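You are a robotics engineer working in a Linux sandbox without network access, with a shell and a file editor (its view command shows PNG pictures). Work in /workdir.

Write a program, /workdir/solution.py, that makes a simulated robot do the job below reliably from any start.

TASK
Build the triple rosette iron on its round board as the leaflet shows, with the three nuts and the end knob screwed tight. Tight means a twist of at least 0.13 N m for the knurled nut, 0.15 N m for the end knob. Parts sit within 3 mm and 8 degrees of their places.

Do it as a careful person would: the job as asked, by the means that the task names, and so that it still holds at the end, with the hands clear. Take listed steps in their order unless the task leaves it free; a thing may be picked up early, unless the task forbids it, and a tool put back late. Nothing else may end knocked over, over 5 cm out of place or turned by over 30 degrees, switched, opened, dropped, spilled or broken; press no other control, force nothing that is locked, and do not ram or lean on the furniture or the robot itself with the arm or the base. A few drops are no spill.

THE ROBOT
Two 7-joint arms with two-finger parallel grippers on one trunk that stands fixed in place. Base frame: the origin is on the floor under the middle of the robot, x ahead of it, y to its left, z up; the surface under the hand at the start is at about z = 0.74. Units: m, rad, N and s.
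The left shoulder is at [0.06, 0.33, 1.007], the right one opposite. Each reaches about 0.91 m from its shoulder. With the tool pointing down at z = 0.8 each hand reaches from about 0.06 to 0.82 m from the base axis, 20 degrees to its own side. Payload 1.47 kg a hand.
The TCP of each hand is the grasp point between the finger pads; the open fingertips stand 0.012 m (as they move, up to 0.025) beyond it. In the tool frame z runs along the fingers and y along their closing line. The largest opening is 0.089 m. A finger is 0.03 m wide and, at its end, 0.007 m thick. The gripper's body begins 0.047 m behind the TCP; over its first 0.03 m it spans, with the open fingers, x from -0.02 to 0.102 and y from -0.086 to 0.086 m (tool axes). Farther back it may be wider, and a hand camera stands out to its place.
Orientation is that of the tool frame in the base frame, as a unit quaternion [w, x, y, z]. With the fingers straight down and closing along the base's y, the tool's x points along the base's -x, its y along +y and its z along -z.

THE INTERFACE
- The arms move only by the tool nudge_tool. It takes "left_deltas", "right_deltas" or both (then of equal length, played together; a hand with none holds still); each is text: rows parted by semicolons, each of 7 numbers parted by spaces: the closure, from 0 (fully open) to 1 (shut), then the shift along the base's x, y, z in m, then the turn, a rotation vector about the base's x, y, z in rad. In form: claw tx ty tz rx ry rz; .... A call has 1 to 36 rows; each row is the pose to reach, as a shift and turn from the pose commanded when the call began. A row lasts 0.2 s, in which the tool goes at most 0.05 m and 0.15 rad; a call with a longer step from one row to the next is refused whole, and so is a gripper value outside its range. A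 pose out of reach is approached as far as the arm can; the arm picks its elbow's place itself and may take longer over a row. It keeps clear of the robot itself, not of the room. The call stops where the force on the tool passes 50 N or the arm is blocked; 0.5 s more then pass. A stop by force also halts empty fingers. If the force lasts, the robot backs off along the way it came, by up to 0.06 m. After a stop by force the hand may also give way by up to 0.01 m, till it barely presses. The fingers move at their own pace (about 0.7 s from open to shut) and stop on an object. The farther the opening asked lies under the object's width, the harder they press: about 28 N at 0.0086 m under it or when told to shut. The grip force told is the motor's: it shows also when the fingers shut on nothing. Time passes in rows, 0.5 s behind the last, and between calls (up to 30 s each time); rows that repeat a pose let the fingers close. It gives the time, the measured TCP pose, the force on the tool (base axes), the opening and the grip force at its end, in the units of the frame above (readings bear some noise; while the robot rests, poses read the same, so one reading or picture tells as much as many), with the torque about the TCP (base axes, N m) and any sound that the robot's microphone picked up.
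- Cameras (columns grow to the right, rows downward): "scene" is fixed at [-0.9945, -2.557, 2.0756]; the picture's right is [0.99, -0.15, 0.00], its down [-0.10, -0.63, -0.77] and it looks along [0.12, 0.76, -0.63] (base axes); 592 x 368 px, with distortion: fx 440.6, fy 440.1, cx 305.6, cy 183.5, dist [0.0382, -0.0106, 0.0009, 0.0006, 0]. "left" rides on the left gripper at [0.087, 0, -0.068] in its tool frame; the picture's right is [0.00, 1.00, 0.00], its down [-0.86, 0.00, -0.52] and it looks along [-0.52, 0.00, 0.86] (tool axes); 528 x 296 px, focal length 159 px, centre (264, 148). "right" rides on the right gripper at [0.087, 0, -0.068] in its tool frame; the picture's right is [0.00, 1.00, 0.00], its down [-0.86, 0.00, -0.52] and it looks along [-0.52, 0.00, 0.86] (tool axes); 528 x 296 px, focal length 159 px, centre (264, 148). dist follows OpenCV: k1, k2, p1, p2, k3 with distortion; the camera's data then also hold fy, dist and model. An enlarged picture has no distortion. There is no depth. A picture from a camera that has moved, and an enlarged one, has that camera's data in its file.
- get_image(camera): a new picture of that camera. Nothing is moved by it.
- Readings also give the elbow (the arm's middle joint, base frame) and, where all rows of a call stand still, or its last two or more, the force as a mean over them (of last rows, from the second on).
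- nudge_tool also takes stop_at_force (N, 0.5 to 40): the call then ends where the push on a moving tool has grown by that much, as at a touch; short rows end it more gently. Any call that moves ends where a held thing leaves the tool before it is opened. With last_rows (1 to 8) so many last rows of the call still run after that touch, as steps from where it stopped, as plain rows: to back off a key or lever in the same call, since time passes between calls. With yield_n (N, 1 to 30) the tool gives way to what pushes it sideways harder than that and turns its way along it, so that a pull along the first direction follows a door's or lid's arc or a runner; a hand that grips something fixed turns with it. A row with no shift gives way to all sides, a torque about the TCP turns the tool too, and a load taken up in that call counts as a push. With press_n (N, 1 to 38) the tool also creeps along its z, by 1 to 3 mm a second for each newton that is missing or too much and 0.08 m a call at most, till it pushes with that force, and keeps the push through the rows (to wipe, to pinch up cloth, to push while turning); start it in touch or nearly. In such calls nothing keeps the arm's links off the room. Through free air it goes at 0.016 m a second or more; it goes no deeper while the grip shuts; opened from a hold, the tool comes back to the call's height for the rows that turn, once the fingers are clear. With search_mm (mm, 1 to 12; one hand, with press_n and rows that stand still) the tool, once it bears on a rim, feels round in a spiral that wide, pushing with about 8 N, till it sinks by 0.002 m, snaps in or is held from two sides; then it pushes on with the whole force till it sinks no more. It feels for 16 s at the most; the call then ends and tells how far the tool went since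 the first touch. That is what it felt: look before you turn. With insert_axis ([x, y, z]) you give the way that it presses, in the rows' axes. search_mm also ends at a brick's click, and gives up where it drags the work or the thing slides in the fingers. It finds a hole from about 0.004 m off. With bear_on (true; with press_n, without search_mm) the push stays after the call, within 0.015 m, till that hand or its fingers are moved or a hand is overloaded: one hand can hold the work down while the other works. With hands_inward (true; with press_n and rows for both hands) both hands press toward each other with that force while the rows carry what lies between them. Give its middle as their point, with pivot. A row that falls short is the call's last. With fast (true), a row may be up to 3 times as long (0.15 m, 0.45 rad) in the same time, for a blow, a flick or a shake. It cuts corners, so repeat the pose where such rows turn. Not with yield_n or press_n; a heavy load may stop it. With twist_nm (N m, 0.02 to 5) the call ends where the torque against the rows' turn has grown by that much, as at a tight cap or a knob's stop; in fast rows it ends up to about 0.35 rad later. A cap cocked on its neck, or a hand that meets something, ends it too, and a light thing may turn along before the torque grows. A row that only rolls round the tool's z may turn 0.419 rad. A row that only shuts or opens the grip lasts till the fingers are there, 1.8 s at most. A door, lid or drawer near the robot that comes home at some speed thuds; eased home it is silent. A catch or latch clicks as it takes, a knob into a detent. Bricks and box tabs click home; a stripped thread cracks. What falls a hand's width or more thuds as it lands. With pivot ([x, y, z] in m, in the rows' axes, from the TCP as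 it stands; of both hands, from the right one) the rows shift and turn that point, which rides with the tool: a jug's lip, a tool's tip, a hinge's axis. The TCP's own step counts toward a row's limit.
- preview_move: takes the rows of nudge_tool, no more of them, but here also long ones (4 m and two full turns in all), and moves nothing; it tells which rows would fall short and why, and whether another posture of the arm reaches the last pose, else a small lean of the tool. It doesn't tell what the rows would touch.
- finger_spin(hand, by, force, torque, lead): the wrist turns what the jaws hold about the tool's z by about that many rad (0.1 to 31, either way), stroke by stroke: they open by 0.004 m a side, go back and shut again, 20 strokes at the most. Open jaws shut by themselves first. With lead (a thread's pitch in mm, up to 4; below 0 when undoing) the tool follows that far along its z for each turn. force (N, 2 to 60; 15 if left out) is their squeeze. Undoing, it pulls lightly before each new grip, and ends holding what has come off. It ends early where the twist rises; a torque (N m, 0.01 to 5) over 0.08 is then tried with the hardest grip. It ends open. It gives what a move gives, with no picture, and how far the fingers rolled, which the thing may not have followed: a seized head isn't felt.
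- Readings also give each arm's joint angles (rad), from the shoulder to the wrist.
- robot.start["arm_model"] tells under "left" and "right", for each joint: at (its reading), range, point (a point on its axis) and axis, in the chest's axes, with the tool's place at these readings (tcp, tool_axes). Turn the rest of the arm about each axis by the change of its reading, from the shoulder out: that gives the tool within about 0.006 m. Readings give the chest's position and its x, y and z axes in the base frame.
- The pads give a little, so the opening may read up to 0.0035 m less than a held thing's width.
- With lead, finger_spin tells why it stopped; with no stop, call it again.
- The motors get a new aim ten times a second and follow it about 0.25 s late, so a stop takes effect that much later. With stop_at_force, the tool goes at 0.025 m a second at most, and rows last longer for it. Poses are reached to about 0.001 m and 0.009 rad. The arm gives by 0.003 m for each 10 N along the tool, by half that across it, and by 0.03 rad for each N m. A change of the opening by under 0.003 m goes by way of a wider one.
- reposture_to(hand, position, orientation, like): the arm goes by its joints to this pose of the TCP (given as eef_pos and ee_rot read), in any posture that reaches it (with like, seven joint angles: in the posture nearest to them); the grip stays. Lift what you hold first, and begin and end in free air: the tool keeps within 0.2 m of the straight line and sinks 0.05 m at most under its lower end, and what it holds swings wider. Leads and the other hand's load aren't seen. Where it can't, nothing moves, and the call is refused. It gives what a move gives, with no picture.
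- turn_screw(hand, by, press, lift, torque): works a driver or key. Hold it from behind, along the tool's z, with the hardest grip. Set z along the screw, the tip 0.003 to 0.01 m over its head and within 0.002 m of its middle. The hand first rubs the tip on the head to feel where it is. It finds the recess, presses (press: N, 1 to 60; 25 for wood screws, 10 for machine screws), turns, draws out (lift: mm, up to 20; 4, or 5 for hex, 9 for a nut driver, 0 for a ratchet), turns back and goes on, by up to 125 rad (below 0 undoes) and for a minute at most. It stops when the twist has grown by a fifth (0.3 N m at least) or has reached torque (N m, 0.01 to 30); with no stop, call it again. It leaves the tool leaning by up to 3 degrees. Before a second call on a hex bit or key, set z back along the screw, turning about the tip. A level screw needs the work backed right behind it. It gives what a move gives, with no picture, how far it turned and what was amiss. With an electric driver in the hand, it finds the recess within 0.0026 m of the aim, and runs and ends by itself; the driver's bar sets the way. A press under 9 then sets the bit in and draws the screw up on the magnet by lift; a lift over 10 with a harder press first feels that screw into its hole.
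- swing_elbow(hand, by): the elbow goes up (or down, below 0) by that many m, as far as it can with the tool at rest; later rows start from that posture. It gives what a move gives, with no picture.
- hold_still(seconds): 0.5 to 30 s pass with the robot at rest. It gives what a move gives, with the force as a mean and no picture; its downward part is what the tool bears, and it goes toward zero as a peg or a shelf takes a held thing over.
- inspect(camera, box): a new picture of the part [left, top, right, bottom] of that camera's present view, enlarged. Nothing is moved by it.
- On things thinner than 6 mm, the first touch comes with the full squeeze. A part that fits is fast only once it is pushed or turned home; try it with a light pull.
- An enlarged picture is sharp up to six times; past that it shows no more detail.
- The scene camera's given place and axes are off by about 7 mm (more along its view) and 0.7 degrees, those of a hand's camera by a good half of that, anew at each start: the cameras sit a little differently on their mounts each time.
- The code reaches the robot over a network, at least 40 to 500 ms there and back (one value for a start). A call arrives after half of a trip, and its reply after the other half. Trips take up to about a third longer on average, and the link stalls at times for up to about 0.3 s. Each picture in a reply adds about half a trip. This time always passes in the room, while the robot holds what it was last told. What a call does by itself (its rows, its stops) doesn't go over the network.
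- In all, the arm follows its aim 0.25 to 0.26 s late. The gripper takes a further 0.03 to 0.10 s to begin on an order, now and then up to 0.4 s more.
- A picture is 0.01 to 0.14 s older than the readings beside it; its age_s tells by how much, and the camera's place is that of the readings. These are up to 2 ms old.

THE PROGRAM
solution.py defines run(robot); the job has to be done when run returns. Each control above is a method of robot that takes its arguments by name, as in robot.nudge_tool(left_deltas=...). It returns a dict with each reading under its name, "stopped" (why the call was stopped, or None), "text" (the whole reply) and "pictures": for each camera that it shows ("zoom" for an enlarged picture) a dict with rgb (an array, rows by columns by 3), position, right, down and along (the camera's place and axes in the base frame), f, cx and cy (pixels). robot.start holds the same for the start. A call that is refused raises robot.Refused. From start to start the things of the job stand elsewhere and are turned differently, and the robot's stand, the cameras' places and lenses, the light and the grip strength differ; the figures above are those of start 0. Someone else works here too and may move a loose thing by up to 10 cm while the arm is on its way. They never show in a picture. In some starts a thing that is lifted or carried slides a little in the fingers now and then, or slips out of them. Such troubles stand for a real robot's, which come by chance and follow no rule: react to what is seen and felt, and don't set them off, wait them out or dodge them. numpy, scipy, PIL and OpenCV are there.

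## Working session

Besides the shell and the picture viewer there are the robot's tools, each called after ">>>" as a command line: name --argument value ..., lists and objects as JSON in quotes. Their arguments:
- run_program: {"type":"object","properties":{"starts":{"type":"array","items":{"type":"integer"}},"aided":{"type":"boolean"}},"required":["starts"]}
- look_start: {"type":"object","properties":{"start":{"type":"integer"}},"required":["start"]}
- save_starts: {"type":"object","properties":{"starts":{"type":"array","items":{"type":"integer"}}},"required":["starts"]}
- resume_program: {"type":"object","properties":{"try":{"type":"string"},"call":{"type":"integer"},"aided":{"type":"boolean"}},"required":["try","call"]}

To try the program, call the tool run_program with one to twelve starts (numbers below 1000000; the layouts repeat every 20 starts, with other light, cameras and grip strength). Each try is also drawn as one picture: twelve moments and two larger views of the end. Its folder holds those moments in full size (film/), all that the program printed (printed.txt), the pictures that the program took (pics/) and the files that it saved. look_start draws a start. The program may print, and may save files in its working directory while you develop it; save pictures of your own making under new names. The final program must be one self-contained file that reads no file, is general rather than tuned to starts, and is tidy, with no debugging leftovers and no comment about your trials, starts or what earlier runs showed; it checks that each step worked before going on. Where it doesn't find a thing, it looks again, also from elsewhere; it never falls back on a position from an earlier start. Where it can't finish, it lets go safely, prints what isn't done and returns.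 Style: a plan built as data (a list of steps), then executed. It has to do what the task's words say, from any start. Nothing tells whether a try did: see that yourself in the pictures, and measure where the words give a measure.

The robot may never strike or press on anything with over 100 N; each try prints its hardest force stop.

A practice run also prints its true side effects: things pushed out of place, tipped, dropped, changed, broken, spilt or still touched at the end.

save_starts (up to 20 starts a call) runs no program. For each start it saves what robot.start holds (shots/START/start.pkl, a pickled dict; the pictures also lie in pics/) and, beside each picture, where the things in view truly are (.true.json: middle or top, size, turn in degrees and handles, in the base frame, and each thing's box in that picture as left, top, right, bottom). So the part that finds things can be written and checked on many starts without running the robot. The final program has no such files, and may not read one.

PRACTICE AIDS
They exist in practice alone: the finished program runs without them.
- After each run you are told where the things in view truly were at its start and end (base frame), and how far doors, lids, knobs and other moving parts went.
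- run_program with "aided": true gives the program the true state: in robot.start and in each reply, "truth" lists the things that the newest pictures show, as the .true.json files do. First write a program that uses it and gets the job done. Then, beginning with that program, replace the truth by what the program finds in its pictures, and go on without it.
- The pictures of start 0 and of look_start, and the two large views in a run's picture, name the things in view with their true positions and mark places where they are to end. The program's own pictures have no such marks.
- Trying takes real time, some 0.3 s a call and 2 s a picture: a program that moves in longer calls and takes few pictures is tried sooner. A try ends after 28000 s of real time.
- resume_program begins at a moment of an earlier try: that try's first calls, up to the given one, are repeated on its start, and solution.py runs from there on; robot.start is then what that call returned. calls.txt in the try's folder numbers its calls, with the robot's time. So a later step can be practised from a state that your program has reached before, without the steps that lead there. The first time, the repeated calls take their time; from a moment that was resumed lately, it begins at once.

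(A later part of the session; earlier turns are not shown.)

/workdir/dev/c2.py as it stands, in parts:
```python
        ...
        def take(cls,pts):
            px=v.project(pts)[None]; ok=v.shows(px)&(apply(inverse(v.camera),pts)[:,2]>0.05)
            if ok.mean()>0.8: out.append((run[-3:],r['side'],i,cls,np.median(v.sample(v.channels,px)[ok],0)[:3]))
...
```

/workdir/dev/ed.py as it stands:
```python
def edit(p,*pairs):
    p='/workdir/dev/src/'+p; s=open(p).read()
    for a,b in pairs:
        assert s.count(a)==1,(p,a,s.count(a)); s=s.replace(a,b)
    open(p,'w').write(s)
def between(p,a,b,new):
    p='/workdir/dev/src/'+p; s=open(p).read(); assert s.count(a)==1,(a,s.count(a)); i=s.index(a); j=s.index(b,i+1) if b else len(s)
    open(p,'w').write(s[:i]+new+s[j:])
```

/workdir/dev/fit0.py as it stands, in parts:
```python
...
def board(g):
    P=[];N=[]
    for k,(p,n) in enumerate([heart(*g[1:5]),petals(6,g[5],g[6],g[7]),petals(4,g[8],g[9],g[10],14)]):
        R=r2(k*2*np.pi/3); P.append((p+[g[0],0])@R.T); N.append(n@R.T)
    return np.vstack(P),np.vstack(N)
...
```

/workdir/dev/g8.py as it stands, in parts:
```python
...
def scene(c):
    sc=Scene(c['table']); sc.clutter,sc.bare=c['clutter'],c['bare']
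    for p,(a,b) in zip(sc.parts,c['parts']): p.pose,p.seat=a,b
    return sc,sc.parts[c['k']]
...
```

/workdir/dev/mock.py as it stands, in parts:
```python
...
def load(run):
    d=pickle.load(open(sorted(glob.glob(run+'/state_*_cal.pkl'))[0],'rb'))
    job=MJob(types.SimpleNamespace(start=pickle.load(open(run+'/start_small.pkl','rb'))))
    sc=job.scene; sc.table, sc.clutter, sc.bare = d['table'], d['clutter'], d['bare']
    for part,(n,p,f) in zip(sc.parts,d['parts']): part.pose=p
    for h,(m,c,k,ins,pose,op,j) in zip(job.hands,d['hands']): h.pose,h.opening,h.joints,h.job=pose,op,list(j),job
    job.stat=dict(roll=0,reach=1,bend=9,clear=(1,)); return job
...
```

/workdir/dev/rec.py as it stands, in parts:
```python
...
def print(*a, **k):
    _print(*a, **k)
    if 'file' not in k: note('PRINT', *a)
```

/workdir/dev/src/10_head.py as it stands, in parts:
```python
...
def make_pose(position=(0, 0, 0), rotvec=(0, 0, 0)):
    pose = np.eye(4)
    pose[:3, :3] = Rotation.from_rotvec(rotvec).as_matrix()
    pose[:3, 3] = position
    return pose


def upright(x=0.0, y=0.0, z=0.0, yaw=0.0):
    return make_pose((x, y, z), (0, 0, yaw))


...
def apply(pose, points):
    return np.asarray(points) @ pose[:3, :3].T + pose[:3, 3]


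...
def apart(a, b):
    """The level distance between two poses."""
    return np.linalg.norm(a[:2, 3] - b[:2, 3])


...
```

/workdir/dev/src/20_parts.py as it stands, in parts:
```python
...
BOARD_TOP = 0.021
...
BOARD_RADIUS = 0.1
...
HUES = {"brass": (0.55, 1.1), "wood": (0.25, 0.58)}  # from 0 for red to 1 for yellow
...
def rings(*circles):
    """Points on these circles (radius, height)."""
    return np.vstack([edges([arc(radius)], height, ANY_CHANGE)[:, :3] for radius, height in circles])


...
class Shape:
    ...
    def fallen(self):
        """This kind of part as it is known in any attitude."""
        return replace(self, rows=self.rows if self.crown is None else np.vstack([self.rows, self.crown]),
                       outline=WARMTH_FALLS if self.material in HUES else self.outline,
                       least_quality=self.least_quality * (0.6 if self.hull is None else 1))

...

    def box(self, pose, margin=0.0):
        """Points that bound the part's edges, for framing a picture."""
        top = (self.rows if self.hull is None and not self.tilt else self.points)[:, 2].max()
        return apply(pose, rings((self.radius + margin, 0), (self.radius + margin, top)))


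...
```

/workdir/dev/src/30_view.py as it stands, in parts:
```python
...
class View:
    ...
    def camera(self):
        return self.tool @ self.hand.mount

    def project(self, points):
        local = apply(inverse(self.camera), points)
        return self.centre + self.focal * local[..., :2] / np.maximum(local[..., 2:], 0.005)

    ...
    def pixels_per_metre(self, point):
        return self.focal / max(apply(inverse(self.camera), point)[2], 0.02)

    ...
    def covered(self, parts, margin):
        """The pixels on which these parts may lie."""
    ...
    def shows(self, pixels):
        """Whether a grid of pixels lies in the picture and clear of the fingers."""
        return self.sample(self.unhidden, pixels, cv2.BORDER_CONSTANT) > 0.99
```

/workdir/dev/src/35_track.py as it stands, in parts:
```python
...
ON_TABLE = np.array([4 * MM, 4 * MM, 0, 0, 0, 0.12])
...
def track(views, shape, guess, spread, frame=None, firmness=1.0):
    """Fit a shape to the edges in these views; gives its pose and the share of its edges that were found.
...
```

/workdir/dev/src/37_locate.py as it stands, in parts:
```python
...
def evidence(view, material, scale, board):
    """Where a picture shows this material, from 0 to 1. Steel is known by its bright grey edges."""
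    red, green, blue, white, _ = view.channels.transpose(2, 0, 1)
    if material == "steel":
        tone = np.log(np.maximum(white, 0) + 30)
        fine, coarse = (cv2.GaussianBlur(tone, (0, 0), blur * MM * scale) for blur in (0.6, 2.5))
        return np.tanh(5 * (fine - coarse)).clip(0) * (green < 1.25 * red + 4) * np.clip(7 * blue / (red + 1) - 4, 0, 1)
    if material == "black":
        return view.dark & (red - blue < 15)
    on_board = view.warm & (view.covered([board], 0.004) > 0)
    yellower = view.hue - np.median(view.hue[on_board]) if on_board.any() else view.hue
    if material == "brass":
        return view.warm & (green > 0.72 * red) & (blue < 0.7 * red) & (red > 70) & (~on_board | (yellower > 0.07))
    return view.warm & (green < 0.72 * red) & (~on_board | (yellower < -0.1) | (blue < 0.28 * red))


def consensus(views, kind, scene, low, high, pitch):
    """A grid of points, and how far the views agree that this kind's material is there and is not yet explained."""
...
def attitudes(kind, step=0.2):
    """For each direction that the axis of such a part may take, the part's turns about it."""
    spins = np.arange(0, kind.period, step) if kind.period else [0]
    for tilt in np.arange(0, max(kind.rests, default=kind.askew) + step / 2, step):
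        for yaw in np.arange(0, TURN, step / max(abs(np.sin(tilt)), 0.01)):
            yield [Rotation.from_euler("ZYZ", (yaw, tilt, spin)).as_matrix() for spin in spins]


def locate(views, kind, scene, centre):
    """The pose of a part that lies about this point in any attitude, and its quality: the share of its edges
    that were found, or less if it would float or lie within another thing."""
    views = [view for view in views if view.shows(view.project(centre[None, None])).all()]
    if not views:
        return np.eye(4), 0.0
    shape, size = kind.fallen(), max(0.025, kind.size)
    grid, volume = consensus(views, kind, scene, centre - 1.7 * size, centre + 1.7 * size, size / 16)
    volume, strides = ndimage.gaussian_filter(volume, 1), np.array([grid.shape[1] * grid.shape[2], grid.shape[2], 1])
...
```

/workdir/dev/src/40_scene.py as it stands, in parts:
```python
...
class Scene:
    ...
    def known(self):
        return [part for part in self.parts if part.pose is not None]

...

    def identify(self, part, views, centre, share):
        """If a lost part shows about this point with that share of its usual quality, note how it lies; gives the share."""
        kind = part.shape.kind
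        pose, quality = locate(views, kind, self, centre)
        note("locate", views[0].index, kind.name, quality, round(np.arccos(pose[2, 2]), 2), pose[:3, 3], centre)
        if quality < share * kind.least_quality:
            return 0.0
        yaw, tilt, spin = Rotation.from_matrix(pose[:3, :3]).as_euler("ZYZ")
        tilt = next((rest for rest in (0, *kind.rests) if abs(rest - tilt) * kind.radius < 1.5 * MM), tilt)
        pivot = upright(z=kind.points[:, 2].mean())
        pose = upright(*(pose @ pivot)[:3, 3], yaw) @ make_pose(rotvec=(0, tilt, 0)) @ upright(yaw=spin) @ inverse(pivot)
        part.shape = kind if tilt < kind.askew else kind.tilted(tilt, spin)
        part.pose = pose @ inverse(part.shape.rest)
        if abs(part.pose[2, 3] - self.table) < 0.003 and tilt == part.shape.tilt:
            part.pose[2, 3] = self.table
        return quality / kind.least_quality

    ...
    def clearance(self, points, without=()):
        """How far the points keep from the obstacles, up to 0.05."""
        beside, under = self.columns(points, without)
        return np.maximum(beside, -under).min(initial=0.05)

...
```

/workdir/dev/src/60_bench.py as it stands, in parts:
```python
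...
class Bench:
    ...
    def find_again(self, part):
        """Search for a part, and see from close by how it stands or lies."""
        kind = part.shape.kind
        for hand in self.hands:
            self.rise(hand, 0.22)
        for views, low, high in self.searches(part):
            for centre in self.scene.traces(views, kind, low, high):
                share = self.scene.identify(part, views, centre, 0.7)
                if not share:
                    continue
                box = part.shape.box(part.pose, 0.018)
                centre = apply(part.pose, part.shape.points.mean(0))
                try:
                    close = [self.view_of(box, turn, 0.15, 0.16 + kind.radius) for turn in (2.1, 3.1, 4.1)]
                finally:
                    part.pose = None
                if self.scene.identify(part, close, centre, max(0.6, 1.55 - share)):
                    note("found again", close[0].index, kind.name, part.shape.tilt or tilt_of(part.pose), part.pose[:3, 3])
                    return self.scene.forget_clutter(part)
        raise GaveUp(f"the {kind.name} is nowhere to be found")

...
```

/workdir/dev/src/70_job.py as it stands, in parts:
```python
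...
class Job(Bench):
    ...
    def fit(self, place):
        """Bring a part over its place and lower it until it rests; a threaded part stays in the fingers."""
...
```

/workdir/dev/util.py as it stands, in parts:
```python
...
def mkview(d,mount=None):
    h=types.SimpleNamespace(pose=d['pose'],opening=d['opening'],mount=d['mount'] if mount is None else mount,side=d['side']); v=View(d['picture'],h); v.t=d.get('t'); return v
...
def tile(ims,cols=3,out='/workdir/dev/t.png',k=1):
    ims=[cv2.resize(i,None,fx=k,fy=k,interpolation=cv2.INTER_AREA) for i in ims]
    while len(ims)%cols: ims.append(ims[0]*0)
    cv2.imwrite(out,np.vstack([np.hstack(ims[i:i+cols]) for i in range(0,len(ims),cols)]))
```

View /workdir/dev/t.png

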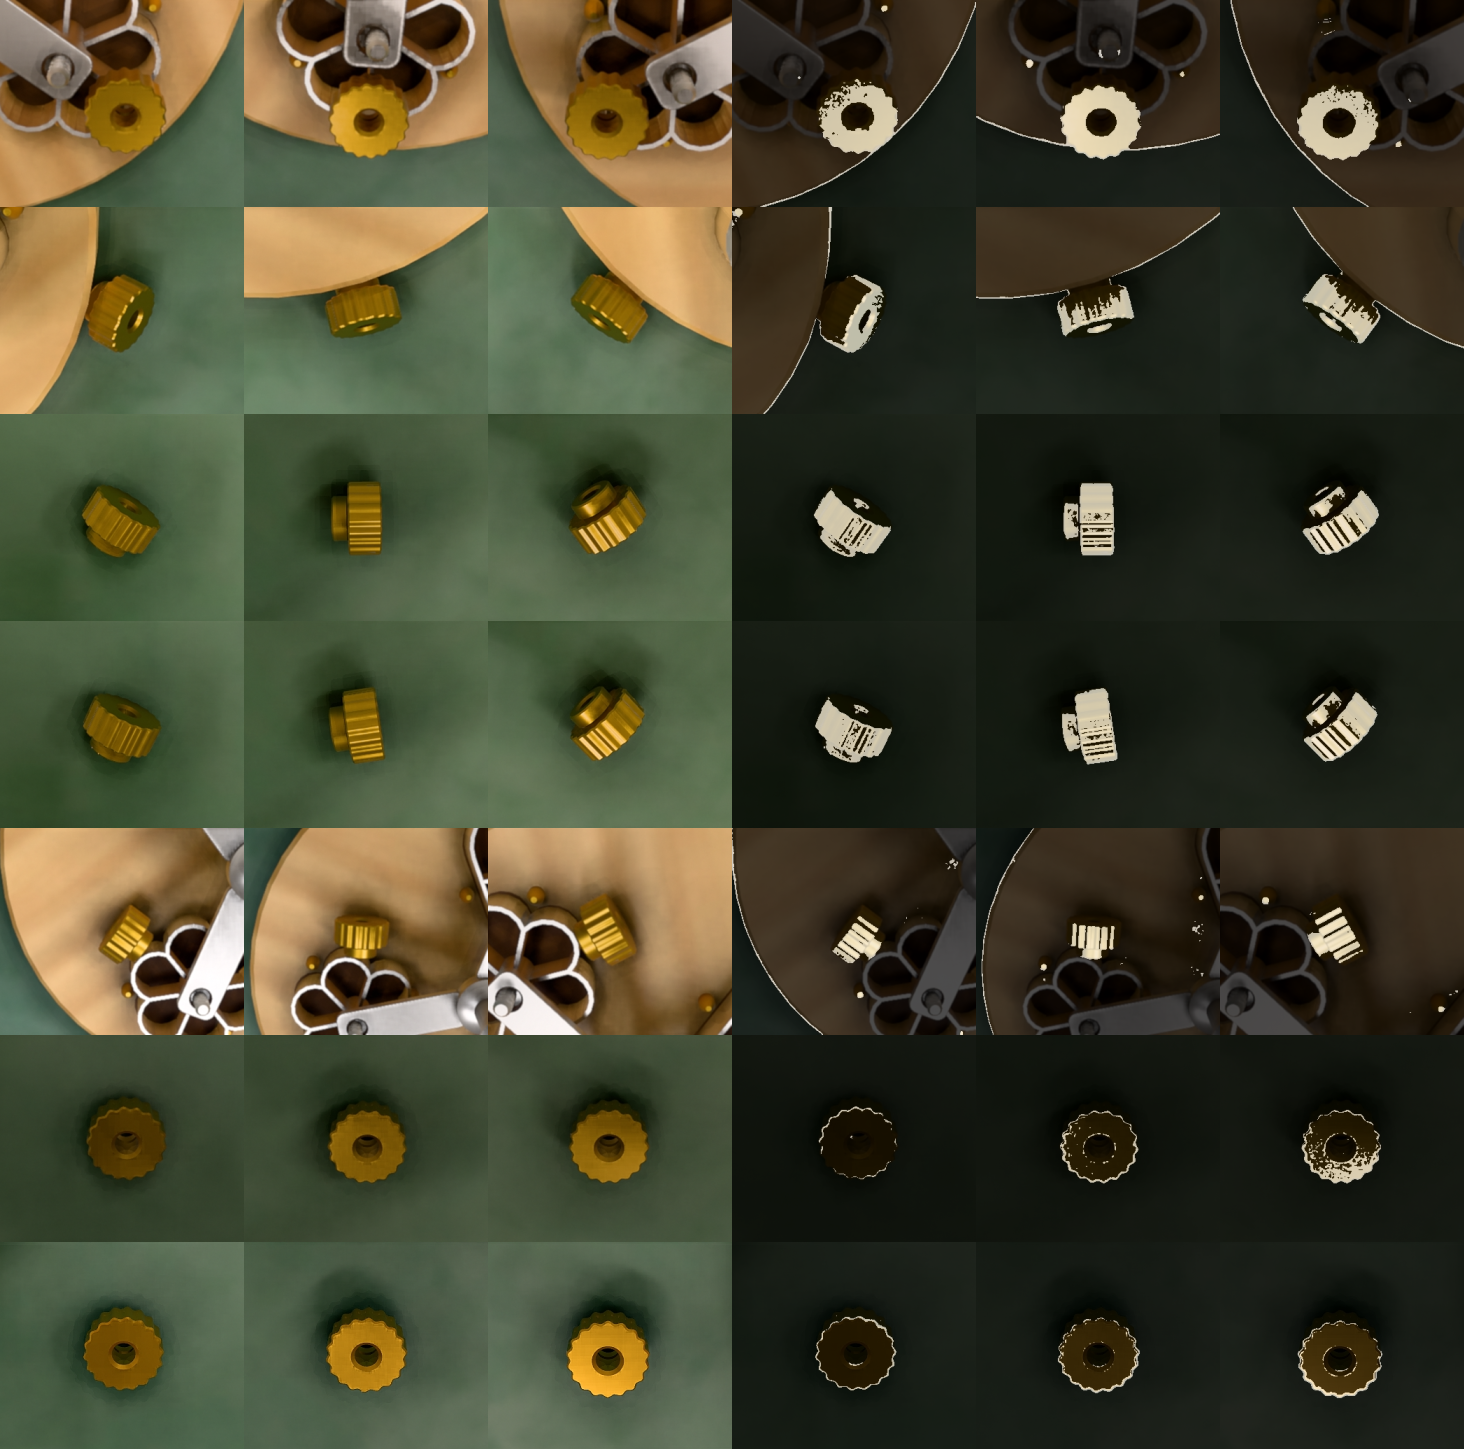

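```bash
cd /workdir/dev; cat > x8.py <<'E'
from g8 import *
D=[]
for c in pickle.load(open('set035.pkl','rb')):
    if c['name']=='end knob': continue
    sc,part=scene(c); kind=part.shape; tc=np.array(c['truth']['centre'])
    for r in (c['close'] or [])+c['wide']:
        v=mkview(r); rgb=v.channels[...,:3]
        if not v.shows(v.project(tc[None,None])).all(): continue
        m=np.zeros(v.bare.shape,np.uint8); rad={'nut':0.007,'heat guard':0.014,'wooden grip':0.011}[c['name']]
        cv2.circle(m,tuple(v.project(tc).astype(int)),int(rad*v.pixels_per_metre(tc)),1,-1)
        big=np.zeros_like(m); cv2.circle(big,tuple(v.project(tc).astype(int)),int((kind.size+0.004)*v.pixels_per_metre(tc)),1,-1)
        b=np.zeros_like(m); cv2.fillConvexPoly(b,cv2.convexHull(v.project(apply(sc.board.pose,rings((0.097,0.02)))).astype(np.int32)),1)
        b=(b>0)&(big==0)&(v.unhidden>0)&(v.covered([p for p in sc.known() if p.shape.material in HUES],0.004)==0)&v.warm
        D.append(dict(id=c['id'],side=r['side'],name=c['name'],table=np.median(rgb[v.bare],0) if v.bare.sum()>500 else None,part=rgb[m>0],board=rgb[b][::5],on=tc[2]-sc.table>0.02 and np.linalg.norm(tc[:2]-sc.board.pose[:2,3])<0.1))
pickle.dump(D,open('col2.pkl','wb'))
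import collections
G=collections.defaultdict(list)
for d in D: G[d['id'][:3],d['side'][0]].append(d)
def f(x):
    if not len(x): return '-'
    x=np.vstack(x); x=x[x[:,0]>35]
    if not len(x): return '-'
    return ' '.join('/'.join('%d'%(100*p) for p in np.percentile(y,[10,50,90])) for y in (x[:,1]/x[:,0],x[:,2]/x[:,0]))
for k,ds in G.items():
    t=np.median([d['table'] for d in ds if d['table'] is not None],0)
    print(*k,'T %.2f %.2f'%(t[1]/t[0],t[2]/t[0]),'| B',f([d['board'] for d in ds]),*[f'| {n[0].upper()} '+f([d['part'] for d in ds if d['name']==n]) for n in ('nut','heat guard','wooden grip')])
E
python x8.py
```

```text
328 l T 1.36 1.10 | B 72/78/81 31/52/57 | N 71/75/89 0/3/12 | H - | W 46/50/54 5/9/22
328 r T 1.34 1.14 | B 75/82/84 37/57/62 | N 62/79/84 1/10/48 | H 62/80/88 0/22/52 | W 51/58/67 17/35/55
329 l T 1.29 1.06 | B 72/79/82 35/55/60 | N 71/76/88 0/5/10 | H 74/76/77 2/9/17 | W 47/52/59 6/11/40
329 r T 1.28 1.07 | B 76/80/82 46/55/60 | N 64/76/94 0/5/29 | H 73/76/79 4/8/32 | W 49/52/62 16/24/49
330 r T 1.19 0.93 | B 67/76/79 30/49/58 | N 56/70/79 0/6/45 | H 57/71/75 0/1/12 | W 47/50/58 10/19/37
330 l T 1.22 0.97 | B 58/74/77 12/46/53 | N 55/72/74 0/3/14 | H - | W -
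331 l T 1.27 0.91 | B 70/78/83 29/48/61 | N 64/75/81 0/10/34 | H - | W -
331 r T 1.24 0.94 | B 71/77/80 30/48/53 | N 61/71/78 0/2/14 | H 63/75/83 0/10/54 | W 50/53/59 4/7/28
332 l T 1.33 1.00 | B 74/78/81 35/45/51 | N 70/76/82 0/3/18 | H 72/79/82 9/28/41 | W -
332 r T 1.34 1.03 | B 74/81/83 32/51/57 | N - | H 68/79/83 0/12/46 | W 50/54/62 6/21/38
333 r T 1.24 0.95 | B 72/79/83 34/50/60 | N 62/76/85 0/8/46 | H 61/74/79 0/1/14 | W 51/55/66 13/26/47
334 r T 1.34 1.15 | B 76/86/95 44/62/73 | N 63/73/78 0/5/15 | H 67/89/96 5/31/51 | W -
334 l T 1.20 0.94 | B 63/72/82 27/46/69 | N 58/69/89 0/5/13 | H - | W -
335 r T 1.24 1.01 | B 71/79/84 37/54/61 | N 81/121/123 57/101/102 | H 77/81/92 25/46/82 | W -
336 r T 1.25 0.93 | B 74/78/81 39/50/56 | N 63/75/80 0/10/40 | H 58/73/82 0/3/46 | W 50/55/62 13/28/43
336 l T 1.23 0.87 | B 72/78/80 31/49/55 | N 70/73/79 0/2/22 | H - | W -
337 r T 1.31 1.11 | B 68/78/81 29/53/58 | N 65/76/81 0/7/29 | H - | W -
333 l T 1.19 0.85 | B 68/75/78 29/48/54 | N 65/69/71 0/3/8 | H - | W -
```

```bash
cd /workdir/dev; python - <<'E'
from ed import *
edit('37_locate.py',('''    if material == "brass":
        return view.warm & (green > 0.72 * red) & (blue < 0.7 * red) & (red > 70) & (~on_board | (yellower > 0.07))
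    return view.warm & (green < 0.72 * red) & (~on_board | (yellower < -0.1) | (blue < 0.28 * red))
''','''    if material == "wood":
        return view.warm & (view.hue < 0.55) & (green < 0.72 * red) & (~on_board | (yellower < -0.1) | (blue < 0.28 * red))
    deep = (view.hue > 0.55) & (blue < 0.2 * red) & (red > 30)
    pale = (green > 0.72 * red) & (blue < np.where(on_board & (red > 245), 0.45, 0.7) * red) & (red > 70)
    return view.warm & (deep | pale & (~on_board | (yellower > 0.07)))
'''))
E
cat > x7.py <<'E'
from g8 import *
ims=[]
for c in pickle.load(open('set035.pkl','rb')):
    for w in ('close','wide'):
      if c['id']+w[0] in sys.argv[1:]:
        sc,part=scene(c); kind=part.shape; V=[mkview(r) for r in c[w]]
        for v in V:
            e=evidence(v,kind.material,v.focal/(v.camera[2,3]-sc.table),sc.board); ims.append((v.rgb[...,::-1]*0.3+e[...,None]*170).astype(np.uint8))
tile(ims,6,k=0.5)
E
python x7.py 330@362c 331@626c 333@391c 336@352c 337@189c 330@409c 334@164w 334@270w 334@562w 335@390w 330@362w 328@502w
```

```text
(no output)
```

View /workdir/dev/t.png

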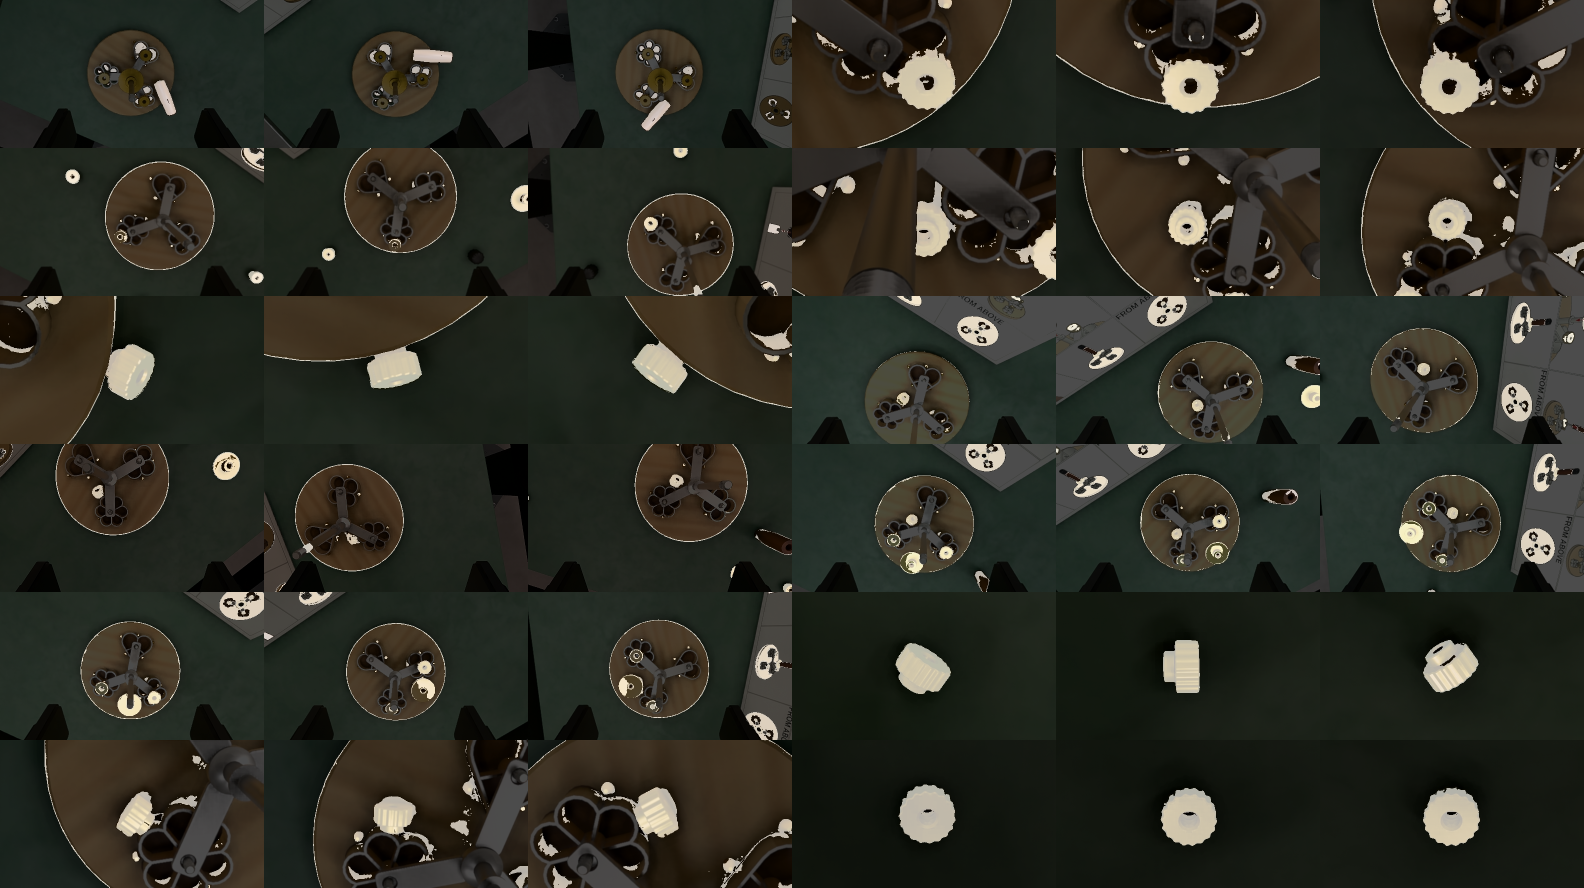

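```bash
cd /workdir/dev; python - <<'E'
from ed import *
edit('37_locate.py',('''    pale = (green > 0.72 * red) & (blue < np.where(on_board & (red > 245), 0.45, 0.7) * red) & (red > 70)
    return view.warm & (deep | pale & (~on_board | (yellower > 0.07)))
''','''    pale = (green > 0.72 * red) & (blue < 0.7 * red) & (red > 70) & (~on_board | (yellower > 0.07))
    glaring = on_board & (red > 245) & (blue > 0.45 * red)
    return (view.warm & (deep | pale)) * np.where(glaring, 0.6, 1)
'''))
between('37_locate.py','def locate(views',None,'''def likely_poses(views, kind, scene, centre, size):
    """Poses about this point that put a part where the views show its material, each with its axis another way."""
    grid, volume = consensus(views, kind, scene, centre - 1.7 * size, centre + 1.7 * size, size / 16)
    volume, strides = ndimage.gaussian_filter(volume, 1), np.array([grid.shape[1] * grid.shape[2], grid.shape[2], 1])
    cells = (27 + np.array(list(itertools.product(range(-8, 9, 2), repeat=3)))) @ strides
    guesses = []
    for turns in attitudes(kind):
        face = shape_face = kind.rows if turns[0][2, 2] > 0 else kind.underside
        points = (face[:, :3] if kind.hull is None else kind.points)[::2]
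        steps = np.rint((points - points.mean(0)) @ np.swapaxes(turns, 1, 2) * 16 / size).astype(int) @ strides
        scores = volume.ravel().take(cells[:, None, None] + steps, mode="clip").mean(2)
        cell, turn = np.unravel_index(scores.argmax(), scores.shape)
        middle = make_pose(grid.reshape(-1, 3)[cells[cell]], Rotation.from_matrix(turns[turn]).as_rotvec())
        guesses.append((scores.max(), middle @ upright(*-points.mean(0))))
    guesses.sort(key=lambda guess: -guess[0])
    poses = []
    for score, pose in guesses:
        if score > 0.5 * guesses[0][0] and all(other[:3, 2] @ pose[:3, 2] < 0.92 for other in poses):
            poses.append(pose)
    return poses


def flat_poses(views, kind, scene, centre):
    """The poses in which a round part would stand about this point, on either end."""
    ground = scene.table + BOARD_TOP * (apart(upright(*centre), scene.board.pose) < BOARD_RADIUS)
    for end in (0, 1) if kind.period == 0 else ():
        with contextlib.suppress(Trouble):
            guess = make_pose((*centre[:2], ground + end * kind.height), (0, end * np.pi, 0))
            yield track(views, kind, guess, 2 * ON_TABLE)[0]


def locate(views, kind, scene, centre, hints):
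    """The pose of a part that lies about this point in any attitude, and its quality: the share of its edges
    that were found, or less if it would float or lie within another thing."""
    views = [view for view in views if view.shows(view.project(centre[None, None])).all()]
    fits, kind, size = [(np.eye(4), 0.0)], kind.fallen(), max(0.025, kind.size)
    if not views:
        return fits[0]
    for guess in (*hints, *flat_poses(views, kind, scene, centre), *likely_poses(views, kind, scene, centre, size)):
        middle = guess @ upright(*kind.shown_points(guess).mean(0))
        with contextlib.suppress(Trouble):
            pose, quality = track(views, kind, guess, [0.12 * size] * 3 + [0.25, 0.25, 0.12], middle)
            points = apply(pose, kind.points)
            gap = min(scene.clearance(points), points[:, 2].min() - scene.table)
            fits.append((pose, quality - 50 * max(0, abs(gap) - 0.002)))
    return max(fits, key=lambda fit: fit[1])
''')
edit('37_locate.py',('''        face = shape_face = kind.rows if turns[0][2, 2] > 0 else kind.underside
        points = (face[:, :3] if kind.hull is None else kind.points)[::2]
''','''        points = kind.shown_points(turns[0])
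'''))
edit('20_parts.py',('''    def box(self, pose, margin=0.0):''','''    def shown_points(self, attitude):
        """Points on the edges that show from above in this attitude."""
        face = self.rows if attitude[2, 2] > 0 else self.underside
        return (face[:, :3] if self.hull is None else self.points)[::2]

    def box(self, pose, margin=0.0):'''))
edit('40_scene.py',('def identify(self, part, views, centre, share):','def identify(self, part, views, centre, share, hints=()):'),('locate(views, kind, self, centre)','locate(views, kind, self, centre, hints)'))
edit('60_bench.py',('''                box = part.shape.box(part.pose, 0.018)
''','''                box, hint = part.shape.box(part.pose, 0.018), part.pose @ part.shape.rest
'''),('max(0.6, 1.55 - share)):','max(0.6, 1.55 - share), [hint]):'))
E
export OMP_NUM_THREADS=1 OPENBLAS_NUM_THREADS=1; (P=0 timeout 570 python g8.py set035.pkl > b0.txt &  P=1 timeout 570 python g8.py set035.pkl > b1.txt; wait); cat b0.txt b1.txt | sort -k3,3 -k1,1
```

```text
ok  330@671 end knob 0 z10 #0 wide q0.96 t11 e0.7 close q0.97 t2 e0.9 12s
ok  331@892 end knob 0 z10 #0 wide q0.98 t4 e0.8 close q0.95 t1 e0.9 10s
ok  332@532 end knob 0 z31 #0 wide q0.90 t2 e2.1 close q0.97 t2 e0.6 9s
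ok  336@652 end knob 0 z10 #0 wide q0.99 t10 e0.8 close q0.97 t1 e0.5 12s
ok  337@591 end knob 0 z10 #0 wide q0.95 t3 e1.2 close q0.97 t2 e0.9 12s
BAD 335@390 heat guard 180 z28 #0 wide q0.44 t167 10s
ok  328@449 heat guard 8 z28 #0 wide q0.91 t5 e3.1 close q0.76 t6 e0.5 18s
ok  329@449 heat guard 156 z10 #0 wide q0.85 t159 e0.8 close q0.66 t158 e0.6 21s
ok  329@507 heat guard 180 z7 #0 wide q0.62 t163 e5.6 close q0.86 t176 e0.4 18s
ok  329@710 heat guard 180 z7 #0 wide q0.58 t170 e1.7 close q0.80 t176 e0.3 19s
ok  330@468 heat guard 31 z18 #0 wide q0.87 t31 e1.0 close q0.79 t29 e0.8 23s
ok  331@774 heat guard 0 z7 #0 wide q0.76 t14 e6.2 close q0.76 t2 e0.5 19s
ok  332@349 heat guard 0 z7 #0 wide q0.70 t10 e6.2 close q0.70 t2 e1.1 18s
ok  333@576 heat guard 30 z18 #0 wide q0.93 t29 e1.8 close q0.83 t28 e0.7 25s
ok  334@562 heat guard 0 z28 #0 wide q0.58 t3 e1.8 11s
ok  336@456 heat guard 24 z37 #0 wide q0.67 t25 e1.4 close q0.54 t24 e1.1 24s
BAD 329@207 nut 0 z7 no trace 0s
BAD 330@409 nut 180 z28 #1 wide q0.50 t22 e2.5 close q0.49 t158 rejected 11s
BAD 334@270 nut 180 z7 no trace 0s
BAD 335@160 nut 90 z-729 no trace 0s
BAD 337@189 nut 90 z32 #0 wide q0.72 t119 e3.7 close q0.58 t158 e1.9 15s
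ok  328@287 nut 0 z7 #0 wide q0.88 t11 e4.6 close q0.94 t2 e0.7 15s
ok  328@339 nut 1 z45 #0 wide q0.80 t2 e2.4 close q0.89 t3 e0.6 13s
ok  328@400 nut 0 z28 #0 wide q0.94 t4 e2.9 close q0.89 t5 e1.2 14s
ok  329@302 nut 180 z7 #0 wide q0.82 t2 e3.6 close q0.98 t180 e0.6 14s
ok  330@191 nut 180 z28 #0 wide q0.79 t2 e2.3 close q0.87 t179 e1.0 13s
ok  330@362 nut 0 z45 #0 wide q0.52 t9 e1.9 close q0.80 t3 e0.8 15s
ok  331@196 nut 180 z7 #0 wide q0.90 t7 e1.5 close q0.95 t180 e0.8 12s
ok  331@265 nut 180 z7 #0 wide q0.75 t22 e2.0 close q0.81 t179 e0.8 14s
ok  331@429 nut 180 z28 #0 wide q0.67 t10 e1.9 close q0.95 t179 e1.2 17s
ok  331@576 nut 60 z11 #0 wide q0.92 t67 e0.8 close q0.87 t60 e0.6 17s
ok  331@626 nut 58 z11 #0 wide q0.92 t64 e0.9 close q0.87 t59 e0.8 12s
ok  332@185 nut 90 z11 #0 wide q0.87 t87 e0.9 close q0.90 t91 e0.9 12s
ok  333@149 nut 90 z11 #0 wide q0.96 t90 e0.7 close q0.96 t91 e0.6 11s
ok  333@233 nut 180 z28 #0 wide q0.80 t10 e1.4 close q0.91 t179 e0.8 12s
ok  333@259 nut 180 z29 #0 wide q0.75 t162 e4.0 close q0.86 t179 e1.3 11s
ok  333@391 nut 0 z7 #0 wide q0.85 t6 e4.9 close q0.97 t2 e0.9 18s
ok  333@463 nut 180 z7 #0 wide q0.93 t5 e1.4 close q0.97 t179 e1.1 15s
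ok  334@164 nut 49 z31 #0 wide q0.89 t44 e0.6 7s
ok  334@407 nut 180 z7 #0 wide q0.87 t1 e1.0 close q0.97 t178 e0.9 16s
ok  334@484 nut 0 z7 #0 wide q0.99 t2 e1.0 close q0.97 t1 e0.8 16s
ok  336@206 nut 18 z9 #0 wide q0.70 t18 e0.6 close q0.77 t16 e0.3 11s
ok  336@277 nut 180 z7 #0 wide q0.69 t11 e1.7 close q0.94 t178 e0.5 15s
ok  336@352 nut 90 z11 #0 wide q0.93 t93 e0.7 close q0.90 t91 e0.4 13s
ok  336@381 nut 90 z11 #0 wide q0.89 t97 e0.6 close q0.93 t89 e0.5 13s
ok  337@312 nut 180 z7 #0 wide q0.96 t24 e3.9 close q1.00 t179 e1.0 13s
ok  337@395 nut 180 z7 #0 wide q0.86 t5 e3.0 close q0.99 t179 e0.9 17s
ok  328@502 wooden grip 88 z34 #0 wide q0.85 t91 e0.5 close q0.77 t93 e0.8 10s
ok  328@669 wooden grip 180 z40 #0 wide q0.84 t1 e0.4 close q0.87 t180 e0.2 10s
ok  329@787 wooden grip 88 z13 #0 wide q0.78 t92 e4.9 close q0.91 t88 e1.2 11s
ok  329@863 wooden grip 180 z40 #0 wide q0.85 t179 e0.8 close q0.88 t180 e0.7 11s
ok  329@878 wooden grip 180 z40 #0 wide q0.85 t178 e1.7 close q0.81 t180 e0.5 9s
ok  329@911 wooden grip 92 z13 #0 wide q0.79 t91 e3.7 close q0.86 t88 e1.1 10s
ok  329@970 wooden grip 92 z13 #0 wide q0.48 t56 e19.6 close q0.86 t92 e1.2 12s
ok  330@525 wooden grip 88 z13 #0 wide q0.83 t89 e3.1 close q0.82 t89 e1.7 10s
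ok  330@571 wooden grip 88 z13 #0 wide q0.78 t96 e2.1 close q0.83 t92 e1.2 11s
ok  331@821 wooden grip 0 z40 #0 wide q0.88 t2 e1.2 close q0.93 t180 e0.7 7s
ok  332@409 wooden grip 92 z13 #0 wide q0.65 t76 e4.6 close q0.85 t93 e1.2 10s
ok  333@624 wooden grip 92 z13 #0 wide q0.93 t86 e1.3 close q0.93 t87 e1.4 12s
ok  336@511 wooden grip 92 z13 #0 wide q0.78 t88 e4.1 close q0.87 t92 e0.9 12s
```

```bash
cd /workdir/dev; python - <<'E'
from ed import *
edit('37_locate.py',('''    for end in (0, 1) if kind.period == 0 else ():
        with contextlib.suppress(Trouble):
            guess = make_pose((*centre[:2], ground + end * kind.height), (0, end * np.pi, 0))
''','''    for tilt in {0, *kind.rests} & {0, np.pi} if kind.period == 0 else ():
        with contextlib.suppress(Trouble):
            guess = make_pose((*centre[:2], ground + kind.height * (tilt > 0)), (0, tilt, 0))
'''))
E
cat > x9.py <<'E'
from g8 import *
ims=[]
for c in pickle.load(open('set035.pkl','rb')):
    for w in ('close','wide'):
      if c['id']+w[0] in sys.argv[1:]:
        sc,part=scene(c); kind=part.shape; V=[mkview(r) for r in c[w]]; tc=np.array(c['truth']['centre'])
        for v in V:
            r,g,b=v.channels[...,:3].transpose(2,0,1)
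            p=v.project(tc).astype(int); h=int(1.7*kind.radius*v.pixels_per_metre(tc))
            crop=lambda im: cv2.resize(cv2.getRectSubPix(im,(2*h,2*h),tuple(map(float,p))),(170,170),interpolation=cv2.INTER_CUBIC)
            ims.append(crop(v.rgb[...,::-1].copy()))
            for ch in (v.channels[...,4]*3,255*(g-b)/(g+b+20)): ims.append(crop(np.dstack([ch.clip(0,255).astype(np.uint8)]*3)))
tile(ims,9)
E
python x9.py 335@390w 334@562w 330@409c 337@189c 336@456c 330@362c
```

```text
(no output)
```

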